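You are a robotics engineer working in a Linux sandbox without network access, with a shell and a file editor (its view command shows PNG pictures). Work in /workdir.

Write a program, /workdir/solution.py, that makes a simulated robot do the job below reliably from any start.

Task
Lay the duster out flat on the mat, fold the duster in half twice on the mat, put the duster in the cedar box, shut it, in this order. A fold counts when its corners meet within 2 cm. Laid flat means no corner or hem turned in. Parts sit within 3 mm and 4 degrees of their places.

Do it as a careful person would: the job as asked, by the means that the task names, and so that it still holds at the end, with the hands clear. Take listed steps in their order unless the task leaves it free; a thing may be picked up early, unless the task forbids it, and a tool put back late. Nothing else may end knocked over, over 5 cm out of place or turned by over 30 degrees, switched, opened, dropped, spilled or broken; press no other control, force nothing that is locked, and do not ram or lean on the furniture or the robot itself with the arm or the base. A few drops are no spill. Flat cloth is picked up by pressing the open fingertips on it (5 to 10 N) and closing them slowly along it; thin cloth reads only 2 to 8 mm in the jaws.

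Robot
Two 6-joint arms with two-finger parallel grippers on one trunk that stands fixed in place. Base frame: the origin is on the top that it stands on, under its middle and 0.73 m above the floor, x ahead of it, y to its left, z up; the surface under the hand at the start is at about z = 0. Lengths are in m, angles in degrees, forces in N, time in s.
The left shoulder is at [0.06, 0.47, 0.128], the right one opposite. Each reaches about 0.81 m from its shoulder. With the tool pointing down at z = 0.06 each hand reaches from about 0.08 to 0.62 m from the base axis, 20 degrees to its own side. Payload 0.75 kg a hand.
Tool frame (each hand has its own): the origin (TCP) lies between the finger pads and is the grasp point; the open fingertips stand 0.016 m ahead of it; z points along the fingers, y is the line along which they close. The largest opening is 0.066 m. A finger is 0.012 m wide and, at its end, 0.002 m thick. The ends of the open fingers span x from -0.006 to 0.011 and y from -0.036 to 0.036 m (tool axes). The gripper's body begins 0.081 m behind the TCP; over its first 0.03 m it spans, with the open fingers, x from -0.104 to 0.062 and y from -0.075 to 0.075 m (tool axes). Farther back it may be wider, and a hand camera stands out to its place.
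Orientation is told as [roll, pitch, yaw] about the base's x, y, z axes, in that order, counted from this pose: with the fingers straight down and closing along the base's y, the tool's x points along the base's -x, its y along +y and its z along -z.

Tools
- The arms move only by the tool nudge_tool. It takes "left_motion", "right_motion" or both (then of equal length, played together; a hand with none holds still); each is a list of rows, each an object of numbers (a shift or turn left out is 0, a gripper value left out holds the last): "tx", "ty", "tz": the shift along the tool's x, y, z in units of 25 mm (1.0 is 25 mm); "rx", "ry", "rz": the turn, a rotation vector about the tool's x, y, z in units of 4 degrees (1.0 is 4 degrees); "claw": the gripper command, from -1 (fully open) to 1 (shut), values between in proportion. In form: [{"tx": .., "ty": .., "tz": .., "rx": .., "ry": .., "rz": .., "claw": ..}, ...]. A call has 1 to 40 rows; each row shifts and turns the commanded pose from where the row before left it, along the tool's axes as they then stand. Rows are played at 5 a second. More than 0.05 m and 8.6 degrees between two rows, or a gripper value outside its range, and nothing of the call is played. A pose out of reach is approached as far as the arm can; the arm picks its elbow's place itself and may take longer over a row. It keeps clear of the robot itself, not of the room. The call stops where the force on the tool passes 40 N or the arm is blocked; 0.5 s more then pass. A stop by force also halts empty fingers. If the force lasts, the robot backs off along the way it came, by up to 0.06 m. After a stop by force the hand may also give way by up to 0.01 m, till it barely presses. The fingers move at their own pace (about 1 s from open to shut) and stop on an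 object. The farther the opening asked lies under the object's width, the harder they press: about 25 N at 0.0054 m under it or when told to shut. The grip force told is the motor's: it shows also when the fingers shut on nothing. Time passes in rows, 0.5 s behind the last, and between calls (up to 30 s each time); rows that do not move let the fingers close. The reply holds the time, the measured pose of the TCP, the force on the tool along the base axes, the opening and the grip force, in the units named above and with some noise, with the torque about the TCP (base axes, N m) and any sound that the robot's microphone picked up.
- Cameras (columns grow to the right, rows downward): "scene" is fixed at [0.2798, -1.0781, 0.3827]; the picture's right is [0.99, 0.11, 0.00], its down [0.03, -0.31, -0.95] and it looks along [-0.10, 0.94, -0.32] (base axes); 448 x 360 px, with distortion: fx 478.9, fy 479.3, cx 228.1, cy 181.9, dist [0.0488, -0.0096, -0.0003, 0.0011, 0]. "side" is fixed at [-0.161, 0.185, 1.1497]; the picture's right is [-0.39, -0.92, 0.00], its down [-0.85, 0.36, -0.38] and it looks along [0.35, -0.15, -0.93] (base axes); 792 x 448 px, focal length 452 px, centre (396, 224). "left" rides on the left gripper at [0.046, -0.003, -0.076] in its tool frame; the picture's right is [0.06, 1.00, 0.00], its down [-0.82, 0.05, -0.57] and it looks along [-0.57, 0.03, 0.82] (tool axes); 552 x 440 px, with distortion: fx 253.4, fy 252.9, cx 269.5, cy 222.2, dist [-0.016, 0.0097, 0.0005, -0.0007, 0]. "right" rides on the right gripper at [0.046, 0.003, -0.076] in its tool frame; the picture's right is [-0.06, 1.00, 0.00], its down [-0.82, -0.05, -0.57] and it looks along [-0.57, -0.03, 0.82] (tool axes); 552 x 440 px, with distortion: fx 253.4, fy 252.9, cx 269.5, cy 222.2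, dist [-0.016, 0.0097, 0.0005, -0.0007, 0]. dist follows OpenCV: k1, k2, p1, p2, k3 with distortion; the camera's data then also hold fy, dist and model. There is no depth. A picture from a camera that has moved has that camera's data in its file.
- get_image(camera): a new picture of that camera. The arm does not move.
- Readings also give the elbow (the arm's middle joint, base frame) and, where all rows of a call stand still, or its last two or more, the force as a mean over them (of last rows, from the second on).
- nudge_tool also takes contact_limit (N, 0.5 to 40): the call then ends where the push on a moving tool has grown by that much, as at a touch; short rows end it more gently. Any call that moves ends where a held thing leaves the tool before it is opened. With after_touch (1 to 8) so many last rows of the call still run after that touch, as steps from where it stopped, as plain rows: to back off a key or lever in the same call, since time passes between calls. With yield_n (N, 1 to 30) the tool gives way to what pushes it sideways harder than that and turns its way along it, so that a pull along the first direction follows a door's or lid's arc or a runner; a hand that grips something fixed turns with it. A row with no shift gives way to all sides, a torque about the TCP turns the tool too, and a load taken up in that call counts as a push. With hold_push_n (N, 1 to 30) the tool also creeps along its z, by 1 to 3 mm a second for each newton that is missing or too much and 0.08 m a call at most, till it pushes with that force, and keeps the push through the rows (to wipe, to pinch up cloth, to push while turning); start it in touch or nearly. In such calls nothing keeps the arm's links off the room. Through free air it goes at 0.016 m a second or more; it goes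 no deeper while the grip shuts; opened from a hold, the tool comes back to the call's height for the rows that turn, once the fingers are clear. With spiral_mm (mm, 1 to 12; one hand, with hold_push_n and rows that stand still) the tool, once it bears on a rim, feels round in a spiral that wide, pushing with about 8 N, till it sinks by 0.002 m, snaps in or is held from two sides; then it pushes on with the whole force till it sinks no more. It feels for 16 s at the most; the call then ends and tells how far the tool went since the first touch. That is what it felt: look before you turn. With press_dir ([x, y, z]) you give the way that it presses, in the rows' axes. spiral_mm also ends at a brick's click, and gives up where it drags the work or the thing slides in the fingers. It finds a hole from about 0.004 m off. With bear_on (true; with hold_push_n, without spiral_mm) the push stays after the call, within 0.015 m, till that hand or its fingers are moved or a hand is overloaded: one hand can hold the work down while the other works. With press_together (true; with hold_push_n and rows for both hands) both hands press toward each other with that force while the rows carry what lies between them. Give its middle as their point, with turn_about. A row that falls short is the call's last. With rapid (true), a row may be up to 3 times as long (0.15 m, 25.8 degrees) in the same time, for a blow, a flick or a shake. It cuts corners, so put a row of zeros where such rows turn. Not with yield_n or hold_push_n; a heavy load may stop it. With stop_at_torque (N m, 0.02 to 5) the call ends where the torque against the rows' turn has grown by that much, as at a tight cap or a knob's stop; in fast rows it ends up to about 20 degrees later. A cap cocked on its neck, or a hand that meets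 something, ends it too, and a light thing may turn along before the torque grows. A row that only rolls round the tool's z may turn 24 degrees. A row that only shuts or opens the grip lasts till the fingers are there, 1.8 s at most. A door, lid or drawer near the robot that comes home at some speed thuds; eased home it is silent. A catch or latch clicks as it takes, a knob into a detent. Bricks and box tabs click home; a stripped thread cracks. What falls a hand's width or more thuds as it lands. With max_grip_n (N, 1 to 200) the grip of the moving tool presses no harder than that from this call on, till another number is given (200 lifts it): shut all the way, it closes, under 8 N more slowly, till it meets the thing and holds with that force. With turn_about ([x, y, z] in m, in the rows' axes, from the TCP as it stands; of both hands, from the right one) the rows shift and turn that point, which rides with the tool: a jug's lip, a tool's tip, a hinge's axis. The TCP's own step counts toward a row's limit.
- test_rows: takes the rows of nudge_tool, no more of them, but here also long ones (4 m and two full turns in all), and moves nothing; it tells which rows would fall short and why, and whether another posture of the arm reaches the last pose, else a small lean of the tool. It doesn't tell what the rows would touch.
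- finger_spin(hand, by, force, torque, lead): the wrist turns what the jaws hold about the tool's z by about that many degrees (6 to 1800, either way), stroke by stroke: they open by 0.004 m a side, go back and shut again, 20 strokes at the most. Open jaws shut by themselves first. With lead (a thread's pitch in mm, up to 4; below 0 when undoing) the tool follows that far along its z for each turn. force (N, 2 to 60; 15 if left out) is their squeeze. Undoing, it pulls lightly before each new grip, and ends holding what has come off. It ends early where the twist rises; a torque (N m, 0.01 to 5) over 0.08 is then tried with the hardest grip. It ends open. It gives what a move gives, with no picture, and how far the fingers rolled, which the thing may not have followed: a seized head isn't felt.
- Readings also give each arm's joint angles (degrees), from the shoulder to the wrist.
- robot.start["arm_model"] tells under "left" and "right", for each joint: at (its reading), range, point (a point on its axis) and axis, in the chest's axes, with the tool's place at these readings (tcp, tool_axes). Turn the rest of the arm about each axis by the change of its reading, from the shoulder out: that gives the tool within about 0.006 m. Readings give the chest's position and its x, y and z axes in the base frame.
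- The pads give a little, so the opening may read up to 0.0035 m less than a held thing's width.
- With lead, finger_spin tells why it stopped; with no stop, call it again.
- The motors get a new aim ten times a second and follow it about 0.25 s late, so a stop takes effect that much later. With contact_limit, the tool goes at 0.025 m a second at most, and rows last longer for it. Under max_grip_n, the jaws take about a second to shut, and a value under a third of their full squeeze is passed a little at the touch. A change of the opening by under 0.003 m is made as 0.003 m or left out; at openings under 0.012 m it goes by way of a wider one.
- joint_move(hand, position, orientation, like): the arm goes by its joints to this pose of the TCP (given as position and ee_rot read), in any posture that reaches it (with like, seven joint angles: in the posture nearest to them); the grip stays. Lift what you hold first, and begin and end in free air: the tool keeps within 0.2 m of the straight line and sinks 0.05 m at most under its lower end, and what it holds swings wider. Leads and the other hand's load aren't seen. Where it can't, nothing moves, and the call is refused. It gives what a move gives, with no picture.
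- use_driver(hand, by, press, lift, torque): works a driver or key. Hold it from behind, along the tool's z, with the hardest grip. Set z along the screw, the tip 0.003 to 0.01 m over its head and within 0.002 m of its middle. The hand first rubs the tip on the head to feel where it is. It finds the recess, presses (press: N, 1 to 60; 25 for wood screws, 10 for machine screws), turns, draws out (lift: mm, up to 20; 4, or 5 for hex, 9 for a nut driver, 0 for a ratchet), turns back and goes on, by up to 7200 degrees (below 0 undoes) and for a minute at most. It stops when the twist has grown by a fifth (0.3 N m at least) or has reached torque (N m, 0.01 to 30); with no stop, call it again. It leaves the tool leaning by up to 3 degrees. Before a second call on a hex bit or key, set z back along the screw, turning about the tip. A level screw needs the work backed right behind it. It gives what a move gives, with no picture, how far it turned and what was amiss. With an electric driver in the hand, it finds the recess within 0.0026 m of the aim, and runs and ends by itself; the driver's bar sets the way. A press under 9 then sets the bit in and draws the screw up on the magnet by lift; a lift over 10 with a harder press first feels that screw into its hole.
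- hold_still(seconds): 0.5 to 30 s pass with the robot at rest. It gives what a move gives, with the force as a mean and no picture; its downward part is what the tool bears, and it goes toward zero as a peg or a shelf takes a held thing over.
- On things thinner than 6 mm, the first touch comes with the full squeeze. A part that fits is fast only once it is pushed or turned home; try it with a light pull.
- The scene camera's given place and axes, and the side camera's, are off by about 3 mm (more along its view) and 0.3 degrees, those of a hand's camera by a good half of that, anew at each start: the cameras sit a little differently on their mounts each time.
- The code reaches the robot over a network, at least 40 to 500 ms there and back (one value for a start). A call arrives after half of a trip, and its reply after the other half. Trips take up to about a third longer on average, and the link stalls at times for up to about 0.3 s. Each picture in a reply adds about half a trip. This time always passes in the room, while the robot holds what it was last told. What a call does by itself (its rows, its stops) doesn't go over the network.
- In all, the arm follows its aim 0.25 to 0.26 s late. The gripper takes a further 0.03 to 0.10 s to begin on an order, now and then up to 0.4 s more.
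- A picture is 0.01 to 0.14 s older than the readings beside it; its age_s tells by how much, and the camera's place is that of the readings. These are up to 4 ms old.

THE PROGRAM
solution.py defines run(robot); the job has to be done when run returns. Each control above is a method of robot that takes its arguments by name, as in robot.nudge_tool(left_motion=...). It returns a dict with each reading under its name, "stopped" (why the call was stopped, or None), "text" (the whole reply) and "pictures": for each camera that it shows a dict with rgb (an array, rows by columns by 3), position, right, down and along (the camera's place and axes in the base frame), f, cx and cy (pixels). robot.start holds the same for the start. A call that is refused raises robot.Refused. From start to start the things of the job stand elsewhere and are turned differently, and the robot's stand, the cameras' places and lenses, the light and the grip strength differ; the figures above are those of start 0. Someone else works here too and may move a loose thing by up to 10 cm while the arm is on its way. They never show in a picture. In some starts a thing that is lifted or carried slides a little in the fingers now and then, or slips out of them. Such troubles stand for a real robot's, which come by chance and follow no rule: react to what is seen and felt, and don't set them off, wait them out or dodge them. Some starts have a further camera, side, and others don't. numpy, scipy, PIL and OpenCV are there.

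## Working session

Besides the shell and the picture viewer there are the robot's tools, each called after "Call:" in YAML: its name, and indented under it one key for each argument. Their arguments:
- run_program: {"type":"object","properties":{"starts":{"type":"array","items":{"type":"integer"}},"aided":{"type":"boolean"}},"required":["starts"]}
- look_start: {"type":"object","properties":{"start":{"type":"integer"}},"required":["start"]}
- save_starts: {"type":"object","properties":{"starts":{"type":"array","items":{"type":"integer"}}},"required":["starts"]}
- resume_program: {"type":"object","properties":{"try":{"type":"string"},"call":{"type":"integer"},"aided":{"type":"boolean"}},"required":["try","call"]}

Start 0 reads:
t: 0.0
left_position: [0.395, 0.4699, 0.2033]
left_ee_rot: [0.1, 0.8, -0.2]
left_ft_force: [0.2, -0.2, 0.1]
left_ft_torque: [0.03, -0.02, -0.01]
left_width: 0.066
left_finger_force: 0.1
left_joint angles: [0.1, -3.8, 0.0, 99.2, -0.1, 85.5, -0.2]
left_elbow: [0.0992, 0.47, 0.4311]
right_position: [0.2666, -0.3228, 0.3168]
right_ee_rot: [-0.3, 0.4, 0.1]
right_ft_force: [0.3, -0.4, 0.5]
right_ft_torque: [0.0, -0.07, 0.0]
right_width: 0.066
right_finger_force: 0.0
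right_joint angles: [35.4, -17.3, 0.0, 91.0, 0.0, 106.9, 35.3]
right_elbow: [0.0339, -0.489, 0.4321]
chest position: [0.0001, 0.0, 0.1281]
chest axes: [[1.0, 0.0004, 0.0], [-0.0004, 1.0, 0.0], [0.0, 0.0, 1.0]]
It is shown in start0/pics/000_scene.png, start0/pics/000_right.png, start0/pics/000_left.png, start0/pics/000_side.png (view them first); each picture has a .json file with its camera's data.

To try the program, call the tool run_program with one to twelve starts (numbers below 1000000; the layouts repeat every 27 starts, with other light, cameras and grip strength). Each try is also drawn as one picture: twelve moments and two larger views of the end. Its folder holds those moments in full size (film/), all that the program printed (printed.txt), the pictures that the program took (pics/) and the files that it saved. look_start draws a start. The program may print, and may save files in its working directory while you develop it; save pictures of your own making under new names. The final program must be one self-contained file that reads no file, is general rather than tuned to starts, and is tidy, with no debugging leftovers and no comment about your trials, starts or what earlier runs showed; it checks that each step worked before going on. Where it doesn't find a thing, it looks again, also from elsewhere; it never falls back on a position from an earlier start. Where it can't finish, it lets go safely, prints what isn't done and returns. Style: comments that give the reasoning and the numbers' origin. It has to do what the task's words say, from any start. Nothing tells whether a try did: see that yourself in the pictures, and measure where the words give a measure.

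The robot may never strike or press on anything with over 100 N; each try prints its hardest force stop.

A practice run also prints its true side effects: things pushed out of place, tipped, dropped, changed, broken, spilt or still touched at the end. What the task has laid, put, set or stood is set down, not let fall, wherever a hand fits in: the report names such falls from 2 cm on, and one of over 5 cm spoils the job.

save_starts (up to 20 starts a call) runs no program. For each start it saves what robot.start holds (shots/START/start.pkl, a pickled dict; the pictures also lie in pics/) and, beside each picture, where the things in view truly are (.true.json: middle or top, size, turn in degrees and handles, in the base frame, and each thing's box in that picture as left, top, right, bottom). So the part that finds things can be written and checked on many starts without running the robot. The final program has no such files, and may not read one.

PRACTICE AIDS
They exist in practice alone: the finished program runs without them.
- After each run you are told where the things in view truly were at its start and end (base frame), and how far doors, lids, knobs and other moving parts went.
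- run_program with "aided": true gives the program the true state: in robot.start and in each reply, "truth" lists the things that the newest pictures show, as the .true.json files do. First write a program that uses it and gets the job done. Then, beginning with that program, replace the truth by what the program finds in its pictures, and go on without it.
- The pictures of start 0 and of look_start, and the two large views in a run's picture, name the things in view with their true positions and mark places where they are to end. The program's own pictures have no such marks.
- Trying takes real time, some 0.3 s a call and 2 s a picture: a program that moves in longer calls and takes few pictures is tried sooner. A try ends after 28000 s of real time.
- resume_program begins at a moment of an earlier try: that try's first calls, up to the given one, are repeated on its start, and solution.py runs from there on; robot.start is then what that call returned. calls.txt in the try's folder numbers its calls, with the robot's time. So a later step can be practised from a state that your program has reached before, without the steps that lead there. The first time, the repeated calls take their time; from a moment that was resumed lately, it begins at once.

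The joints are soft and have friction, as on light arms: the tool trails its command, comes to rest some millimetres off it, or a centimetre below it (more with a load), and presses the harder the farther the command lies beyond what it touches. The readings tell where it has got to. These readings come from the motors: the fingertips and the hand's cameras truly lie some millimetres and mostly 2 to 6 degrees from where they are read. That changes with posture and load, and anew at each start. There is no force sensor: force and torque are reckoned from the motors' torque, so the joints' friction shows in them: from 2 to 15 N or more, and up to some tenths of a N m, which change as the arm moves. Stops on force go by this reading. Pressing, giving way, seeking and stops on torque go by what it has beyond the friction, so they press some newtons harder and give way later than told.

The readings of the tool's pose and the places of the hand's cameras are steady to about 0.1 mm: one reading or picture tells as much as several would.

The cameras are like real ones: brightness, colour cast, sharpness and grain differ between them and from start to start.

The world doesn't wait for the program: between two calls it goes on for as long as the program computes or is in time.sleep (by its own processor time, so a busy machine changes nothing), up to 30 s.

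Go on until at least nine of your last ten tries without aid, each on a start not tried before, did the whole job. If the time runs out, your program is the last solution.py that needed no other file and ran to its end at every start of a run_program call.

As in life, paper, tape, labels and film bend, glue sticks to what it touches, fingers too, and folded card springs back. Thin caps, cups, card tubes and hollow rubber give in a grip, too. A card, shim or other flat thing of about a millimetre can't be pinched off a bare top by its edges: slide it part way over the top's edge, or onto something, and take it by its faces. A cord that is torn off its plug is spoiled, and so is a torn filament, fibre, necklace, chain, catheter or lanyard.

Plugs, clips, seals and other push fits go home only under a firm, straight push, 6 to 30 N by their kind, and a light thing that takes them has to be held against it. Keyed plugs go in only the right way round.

```bash
cd /workdir; ls -laR . | head -50; nproc; free -g; python3 -c "import cv2, scipy, numpy; print(cv2.__version__, scipy.__version__, numpy.__version__)"; python3 --version
```

```text
.:
total 16
drwxr-xr-x  4 agent agent 4096 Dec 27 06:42 .
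drwxr-xr-x 22 root  root  4096 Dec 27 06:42 ..
drwxr-xr-x  2 agent agent 4096 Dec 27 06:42 pics
drwxr-xr-x  3 agent agent 4096 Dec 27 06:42 start0

./pics:
total 8
drwxr-xr-x 2 agent agent 4096 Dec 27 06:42 .
drwxr-xr-x 4 agent agent 4096 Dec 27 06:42 ..

./start0:
total 12
drwxr-xr-x 3 agent agent 4096 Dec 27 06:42 .
drwxr-xr-x 4 agent agent 4096 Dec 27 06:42 ..
drwxr-xr-x 2 agent agent 4096 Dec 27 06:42 pics

./start0/pics:
total 1252
drwxr-xr-x 2 agent agent   4096 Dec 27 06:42 .
drwxr-xr-x 3 agent agent   4096 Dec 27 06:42 ..
-rw-r--r-- 1 agent agent    276 Jan  1  1970 000_left.json
-rw-r--r-- 1 agent agent 227841 Jan  1  1970 000_left.png
-rw-r--r-- 1 agent agent    279 Jan  1  1970 000_right.json
-rw-r--r-- 1 agent agent 309657 Jan  1  1970 000_right.png
-rw-r--r-- 1 agent agent    277 Jan  1  1970 000_scene.json
-rw-r--r-- 1 agent agent 216933 Jan  1  1970 000_scene.png
-rw-r--r-- 1 agent agent    198 Jan  1  1970 000_side.json
-rw-r--r-- 1 agent agent 497372 Jan  1  1970 000_side.png
2
               total        used        free      shared  buff/cache   available
Mem:               3           0           3           0           0           3
Swap:              0           0           0
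4.12.0 1.16.1 2.3.5
Python 3.13.15
```

View /workdir/start0/pics/000_scene.png

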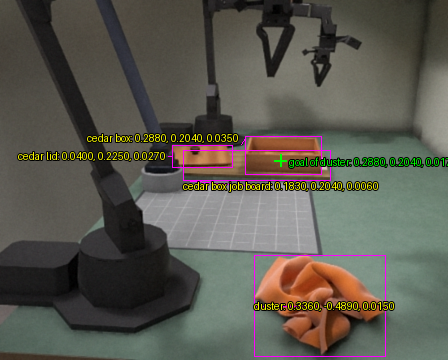

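View /workdir/start0/pics/000_side.png

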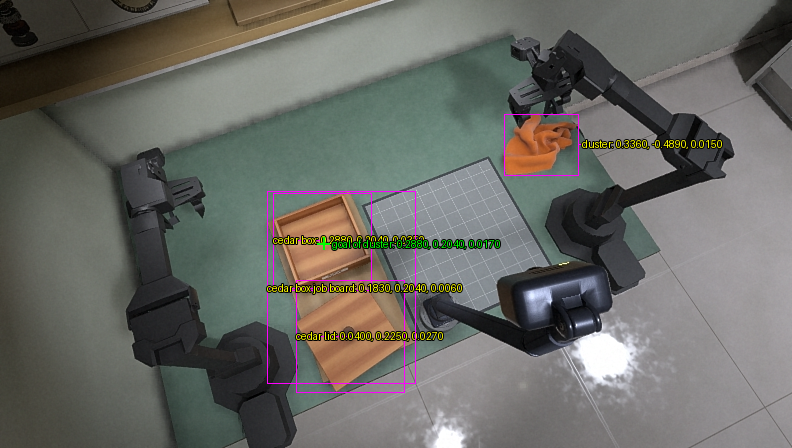

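View /workdir/start0/pics/000_left.png

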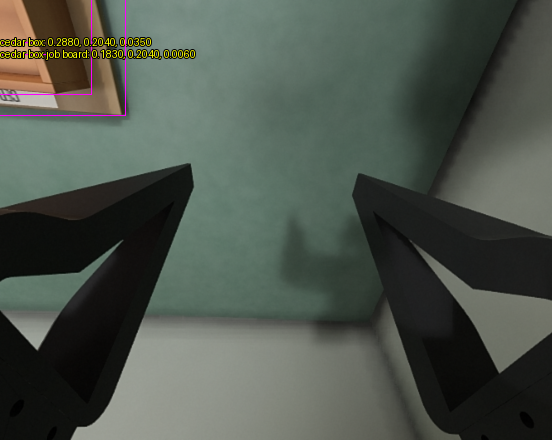

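View /workdir/start0/pics/000_right.png

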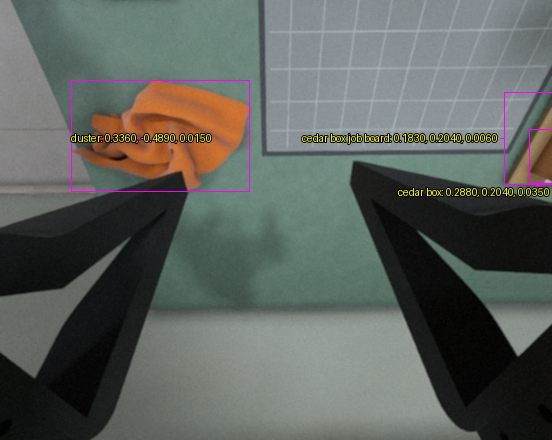

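Call:
save_starts:
  starts: [0,1,2,3,4,5,6,7,8,9,10,11,12,13,14,15,16,17,18,19]

```text
shots/0: start.pkl, pics/000_scene.true.json, pics/000_right.true.json, pics/000_left.true.json, pics/000_side.true.json
shots/1: start.pkl, pics/000_scene.true.json, pics/000_right.true.json, pics/000_left.true.json, pics/000_side.true.json
shots/2: start.pkl, pics/000_scene.true.json, pics/000_right.true.json, pics/000_left.true.json, pics/000_side.true.json
shots/3: start.pkl, pics/000_scene.true.json, pics/000_right.true.json, pics/000_left.true.json, pics/000_side.true.json
shots/4: start.pkl, pics/000_scene.true.json, pics/000_right.true.json, pics/000_left.true.json, pics/000_side.true.json
shots/5: start.pkl, pics/000_scene.true.json, pics/000_right.true.json, pics/000_left.true.json, pics/000_side.true.json
shots/6: start.pkl, pics/000_scene.true.json, pics/000_right.true.json, pics/000_left.true.json, pics/000_side.true.json
shots/7: start.pkl, pics/000_scene.true.json, pics/000_right.true.json, pics/000_left.true.json, pics/000_side.true.json
shots/8: start.pkl, pics/000_scene.true.json, pics/000_right.true.json, pics/000_left.true.json, pics/000_side.true.json
shots/9: start.pkl, pics/000_scene.true.json, pics/000_right.true.json, pics/000_left.true.json, pics/000_side.true.json
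shots/10: start.pkl, pics/000_scene.true.json, pics/000_right.true.json, pics/000_left.true.json, pics/000_side.true.json
shots/11: start.pkl, pics/000_scene.true.json, pics/000_right.true.json, pics/000_left.true.json, pics/000_side.true.json
shots/12: start.pkl, pics/000_scene.true.json, pics/000_right.true.json, pics/000_left.true.json, pics/000_side.true.json
shots/13: start.pkl, pics/000_scene.true.json, pics/000_right.true.json, pics/000_left.true.json, pics/000_side.true.json
shots/14: start.pkl, pics/000_scene.true.json, pics/000_right.true.json, pics/000_left.true.json, pics/000_side.true.json
shots/15: start.pkl, pics/000_scene.true.json, pics/000_right.true.json, pics/000_left.true.json, pics/000_side.true.json
shots/16: start.pkl, pics/000_scene.true.json, pics/000_right.true.json, pics/000_left.true.json, pics/000_side.true.json
shots/17: start.pkl, pics/000_scene.true.json, pics/000_right.true.json, pics/000_left.true.json, pics/000_side.true.json
shots/18: start.pkl, pics/000_scene.true.json, pics/000_right.true.json, pics/000_left.true.json, pics/000_side.true.json
shots/19: start.pkl, pics/000_scene.true.json, pics/000_right.true.json, pics/000_left.true.json, pics/000_side.true.json
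```

Call:
save_starts:
  starts: [20,21,22,23,24,25,26,27,28,29,30,31,32,33,34,35,36,37,38,39]

```text
shots/20: start.pkl, pics/000_scene.true.json, pics/000_right.true.json, pics/000_left.true.json, pics/000_side.true.json
shots/21: start.pkl, pics/000_scene.true.json, pics/000_right.true.json, pics/000_left.true.json, pics/000_side.true.json
shots/22: start.pkl, pics/000_scene.true.json, pics/000_right.true.json, pics/000_left.true.json, pics/000_side.true.json
shots/23: start.pkl, pics/000_scene.true.json, pics/000_right.true.json, pics/000_left.true.json, pics/000_side.true.json
shots/24: start.pkl, pics/000_scene.true.json, pics/000_right.true.json, pics/000_left.true.json, pics/000_side.true.json
shots/25: start.pkl, pics/000_scene.true.json, pics/000_right.true.json, pics/000_left.true.json, pics/000_side.true.json
shots/26: start.pkl, pics/000_scene.true.json, pics/000_right.true.json, pics/000_left.true.json, pics/000_side.true.json
shots/27: start.pkl, pics/000_scene.true.json, pics/000_right.true.json, pics/000_left.true.json, pics/000_side.true.json
shots/28: start.pkl, pics/000_scene.true.json, pics/000_right.true.json, pics/000_left.true.json, pics/000_side.true.json
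shots/29: start.pkl, pics/000_scene.true.json, pics/000_right.true.json, pics/000_left.true.json, pics/000_side.true.json
shots/30: start.pkl, pics/000_scene.true.json, pics/000_right.true.json, pics/000_left.true.json, pics/000_side.true.json
shots/31: start.pkl, pics/000_scene.true.json, pics/000_right.true.json, pics/000_left.true.json, pics/000_side.true.json
shots/32: start.pkl, pics/000_scene.true.json, pics/000_right.true.json, pics/000_left.true.json, pics/000_side.true.json
shots/33: start.pkl, pics/000_scene.true.json, pics/000_right.true.json, pics/000_left.true.json, pics/000_side.true.json
shots/34: start.pkl, pics/000_scene.true.json, pics/000_right.true.json, pics/000_left.true.json, pics/000_side.true.json
shots/35: start.pkl, pics/000_scene.true.json, pics/000_right.true.json, pics/000_left.true.json, pics/000_side.true.json
shots/36: start.pkl, pics/000_scene.true.json, pics/000_right.true.json, pics/000_left.true.json, pics/000_side.true.json
shots/37: start.pkl, pics/000_scene.true.json, pics/000_right.true.json, pics/000_left.true.json, pics/000_side.true.json
shots/38: start.pkl, pics/000_scene.true.json, pics/000_right.true.json, pics/000_left.true.json, pics/000_side.true.json
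shots/39: start.pkl, pics/000_scene.true.json, pics/000_right.true.json, pics/000_left.true.json, pics/000_side.true.json
```

```bash
cd /workdir; cat start0/pics/*.json; pip list 2>/dev/null
```

```text
{"position": [0.3501, 0.4676, 0.2793], "right": [-0.0551, 0.9984, 0.0022], "down": [0.8254, 0.0444, 0.5629], "along": [0.5619, 0.0329, -0.8265], "f": 253.4, "cx": 269.5, "cy": 222.2, "fy": 252.9, "dist": [-0.016, 0.0097, 0.0005, -0.0007, 0], "model": "radial", "age_s": 0.041}{"position": [0.2215, -0.3195, 0.3934], "right": [0.0591, 0.9982, -0.0061], "down": [0.8216, -0.0451, 0.5683], "along": [0.5671, -0.0386, -0.8228], "f": 253.4, "cx": 269.5, "cy": 222.2, "fy": 252.9, "dist": [-0.016, 0.0097, 0.0005, -0.0007, 0], "model": "radial", "age_s": 0.046}{"position": [0.2798, -1.0781, 0.3827], "right": [0.9943, 0.1064, 0.0], "down": [0.0337, -0.3149, -0.9485], "along": [-0.1009, 0.9431, -0.3167], "f": 478.9, "cx": 228.1, "cy": 181.9, "fy": 479.3, "dist": [0.0488, -0.0096, -0.0003, 0.0011, 0], "model": "radial", "age_s": 0.111}{"position": [-0.161, 0.185, 1.1497], "right": [-0.3925, -0.9198, 0.0], "down": [-0.8514, 0.3633, -0.3782], "along": [0.3479, -0.1485, -0.9257], "f": 452.2, "cx": 396.0, "cy": 224.0, "age_s": 0.065}
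```

```bash
cd /workdir; ls -R shots/0; cat shots/0/pics/000_side.true.json; echo; python3 - <<'E'
import pickle
s=pickle.load(open('shots/0/start.pkl','rb'))
for k,v in s.items():
    if k=='pictures':
        for c,p in v.items(): print(c,{a:(b if a!='rgb' else b.shape) for a,b in p.items()})
    else: print(k,':',v)
E
python3 -c "
import importlib
for m in ['mujoco','torch','sklearn','skimage','matplotlib','numba','PIL']:
    try: importlib.import_module(m); print(m,'ok')
    except Exception as e: print(m,'no')
"; which gcc g++ cc clang
```

```text
shots/0:
pics
start.pkl

shots/0/pics:
000_left.json
000_left.png
000_left.true.json
000_right.json
000_right.png
000_right.true.json
000_scene.json
000_scene.png
000_scene.true.json
000_side.json
000_side.png
000_side.true.json
{"time_s": 0.0, "things": [{"name": "duster", "centre": [0.336, -0.489, 0.015], "corners": [[0.25, -0.477, 0.001], [0.339, -0.611, 0.025], [0.422, -0.476, 0.002], [0.284, -0.347, 0.003]], "top_z": 0.054, "own_corners": [[0.339, -0.611, 0.025], [0.289, -0.561, 0.018], [0.284, -0.347, 0.003], [0.419, -0.525, 0.023]], "lies_open": 0.36, "box": [504, 114, 578, 175]}, {"name": "mat", "top": [0.158, -0.131, 0.0], "size": [0.4, 0.4], "yaw": 90.0}, {"name": "duster box", "top": [0.288, 0.204, 0.017], "size": [0.176, 0.176], "yaw": -180.0}, {"name": "cedar lid", "centre": [0.04, 0.225, 0.027], "size": [0.194, 0.194, 0.032], "yaw": -79.0, "tilt": 0, "foot_top_z": [0.011, 0.043], "box": [296, 280, 404, 392]}, {"name": "cedar box", "centre": [0.288, 0.204, 0.035], "size": [0.194, 0.194, 0.048], "yaw": -90.0, "tilt": 0, "foot_top_z": [0.011, 0.059], "box": [273, 193, 371, 290]}, {"name": "cedar box job board", "centre": [0.183, 0.204, 0.006], "size": [0.24, 0.45, 0.011], "yaw": -90.0, "tilt": 0, "foot_top_z":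 [0.0, 0.011], "box": [267, 191, 415, 383]}]}
stopped : None
text : t: 0.0
left_position: [0.395, 0.4699, 0.2033]
left_ee_rot: [0.1, 0.8, -0.2]
left_ft_force: [0.2, -0.2, 0.1]
left_ft_torque: [0.03, -0.02, -0.01]
left_width: 0.066
left_finger_force: 0.1
left_joint angles: [0.1, -3.8, 0.0, 99.2, -0.1, 85.5, -0.2]
left_elbow: [0.0992, 0.47, 0.4311]
right_position: [0.2666, -0.3228, 0.3168]
right_ee_rot: [-0.3, 0.4, 0.1]
right_ft_force: [0.3, -0.4, 0.5]
right_ft_torque: [0.0, -0.07, 0.0]
right_width: 0.066
right_finger_force: 0.0
right_joint angles: [35.4, -17.3, 0.0, 91.0, 0.0, 106.9, 35.3]
right_elbow: [0.0339, -0.489, 0.4321]
chest position: [0.0001, 0.0, 0.1281]
chest axes: [[1.0, 0.0004, 0.0], [-0.0004, 1.0, 0.0], [0.0, 0.0, 1.0]]
t : 0.0
left_position : [0.395, 0.4699, 0.2033]
left_ee_rot : [0.1, 0.8, -0.2]
left_ft_force : [0.2, -0.2, 0.1]
left_ft_torque : [0.03, -0.02, -0.01]
left_width : 0.066
left_finger_force : 0.1
left_joint angles : [0.1, -3.8, 0.0, 99.2, -0.1, 85.5, -0.2]
left_elbow : [0.0992, 0.47, 0.4311]
right_position : [0.2666, -0.3228, 0.3168]
right_ee_rot : [-0.3, 0.4, 0.1]
right_ft_force : [0.3, -0.4, 0.5]
right_ft_torque : [0.0, -0.07, 0.0]
right_width : 0.066
right_finger_force : 0.0
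right_joint angles : [35.4, -17.3, 0.0, 91.0, 0.0, 106.9, 35.3]
right_elbow : [0.0339, -0.489, 0.4321]
chest position : [0.0001, 0.0, 0.1281]
chest axes : [[1.0, 0.0004, 0.0], [-0.0004, 1.0, 0.0], [0.0, 0.0, 1.0]]
scene {'position': array([ 0.2798, -1.0781,  0.3827]), 'right': array([0.9943, 0.1064, 0.    ]), 'down': array([ 0.0337, -0.3149, -0.9485]), 'along': array([-0.1009,  0.9431, -0.3167]), 'f': 478.9, 'cx': 228.1, 'cy': 181.9, 'fy': 479.3, 'dist': array([ 0.0488, -0.0096, -0.0003,  0.0011,  0.    ]), 'model': 'radial', 'age_s': 0.111, 'rgb': (360, 448, 3)}
right {'position': array([ 0.2215, -0.3195,  0.3934]), 'right': array([ 0.0591,  0.9982, -0.0061]), 'down': array([ 0.8216, -0.0451,  0.5683]), 'along': array([ 0.5671, -0.0386, -0.8228]), 'f': 253.4, 'cx': 269.5, 'cy': 222.2, 'fy': 252.9, 'dist': array([-0.016 ,  0.0097,  0.0005, -0.0007,  0.    ]), 'model': 'radial', 'age_s': 0.046, 'rgb': (440, 552, 3)}
left {'position': array([0.3501, 0.4676, 0.2793]), 'right': array([-0.0551,  0.9984,  0.0022]), 'down': array([0.8254, 0.0444, 0.5629]), 'along': array([ 0.5619,  0.0329, -0.8265]), 'f': 253.4, 'cx': 269.5, 'cy': 222.2, 'fy': 252.9, 'dist': array([-0.016 ,  0.0097,  0.0005, -0.0007,  0.    ]), 'model': 'radial', 'age_s': 0.041, 'rgb': (440, 552, 3)}
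side {'position': array([-0.161 ,  0.185 ,  1.1497]), 'right': array([-0.3925, -0.9198,  0.    ]), 'down': array([-0.8514,  0.3633, -0.3782]), 'along': array([ 0.3479, -0.1485, -0.9257]), 'f': 452.2, 'cx': 396.0, 'cy': 224.0, 'age_s': 0.065, 'rgb': (448, 792, 3)}
arm_model : {'left': {'at': [0.11, -3.8, 0.0, 99.22, -0.08, 85.47, -0.17], 'range': [[-175.0, 175.0], [-104.0, 70.0], [0.0, 0.0], [2.0, 178.0], [-175.0, 175.0], [-105.0, 126.0], [-175.0, 175.0]], 'point': [[0.06, 0.47, -0.048], [0.06, 0.47, 0.0], [0.06, 0.47, 0.0], [0.0995, 0.4699, 0.3033], [0.2986, 0.4695, 0.2844], [0.3982, 0.4694, 0.275], [0.3966, 0.4695, 0.1703]], 'axis': [[0.0, 0.0, -1.0], [0.0019, 1.0, 0.0], [0.0, 0.0, 0.0], [0.0019, 1.0, 0.0], [-0.9955, 0.0019, 0.0944], [0.002, 1.0, 0.0014], [0.0154, -0.0014, 0.9999]], 'slides': [False, False, False, False, False, False, False], 'tcp': [0.3952, 0.4696, 0.0753], 'tool_axes': [[-0.9999, 0.0042, 0.0146], [0.0043, 1.0, 0.0014], [-0.0146, 0.0014, -0.9999]]}, 'right': {'at': [35.44, -17.3, 0.0, 90.97, 0.03, 106.91, 35.34], 'range': [[-175.0, 175.0], [-104.0, 70.0], [0.0, 0.0], [2.0, 178.0], [-175.0, 175.0], [-105.0, 126.0], [-175.0, 175.0]], 'point': [[0.06, -0.47, -0.048], [0.06, -0.47, 0.0], [0.06, -0.47, 0.0], [0.0336, -0.4888, 0.3042], [0.19, -0.3775, 0.3604], [0.2682, -0.3218, 0.3886], [0.2673, -0.3224, 0.2838]], 'axis': [[0.0, 0.0, 1.0], [-0.5799, 0.8147, 0.0], [0.0, 0.0, 0.0], [-0.5799, 0.8147, 0.0], [0.7818, 0.5565, 0.2813], [-0.58, 0.8146, 0.0005], [-0.0085, -0.0055, -0.9999]], 'slides': [False, False, False, False, False, False, False], 'tcp': [0.2666, -0.3229, 0.1888], 'tool_axes': [[-1.0, -0.0012, 0.0077], [-0.0012, 1.0, -0.0055], [-0.0077, -0.0055, -1.0]]}}
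mujoco ok
torch no
sklearn no
skimage no
matplotlib no
numba no
PIL okwhich: no gcc in (/usr/local/sbin:/usr/local/bin:/usr/sbin:/usr/bin:/sbin:/bin)
which: no g++ in (/usr/local/sbin:/usr/local/bin:/usr/sbin:/usr/bin:/sbin:/bin)
which: no cc in (/usr/local/sbin:/usr/local/bin:/usr/sbin:/usr/bin:/sbin:/bin)
which: no clang in (/usr/local/sbin:/usr/local/bin:/usr/sbin:/usr/bin:/sbin:/bin)
```

```bash
cd /workdir; mkdir -p tmp; cat > mont.py <<'E'
import sys, cv2, numpy as np
def mont(files, out, cols=3, scale=1.0, labels=None):
    ims=[]
    for i,f in enumerate(files):
        im=cv2.imread(f) if isinstance(f,str) else f.copy()
        if im is None: im=np.zeros((100,100,3),np.uint8)
        if scale!=1: im=cv2.resize(im,None,fx=scale,fy=scale,interpolation=cv2.INTER_AREA if scale<1 else cv2.INTER_CUBIC)
        lab=labels[i] if labels else (f[-28:] if isinstance(f,str) else str(i))
        cv2.putText(im,str(lab),(4,14),0,0.45,(0,255,255),1)
        ims.append(im)
    H=max(i.shape[0] for i in ims);W=max(i.shape[1] for i in ims)
    rows=(len(ims)+cols-1)//cols
    M=np.zeros((rows*H,cols*W,3),np.uint8)
    for i,im in enumerate(ims):
        r,c=divmod(i,cols);M[r*H:r*H+im.shape[0],c*W:c*W+im.shape[1]]=im
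    cv2.imwrite(out,M)
if __name__=='__main__':
    mont(sys.argv[4:],sys.argv[1],int(sys.argv[2]),float(sys.argv[3]))
E
python3 - <<'E'
from mont import mont
mont([f'shots/{i}/pics/000_side.png' for i in range(0,12)],'tmp/a.png',3,0.8,list(range(12)))
mont([f'shots/{i}/pics/000_side.png' for i in range(12,27)],'tmp/b.png',3,0.8,list(range(12,27)))
E
```

```text
(no output)
```

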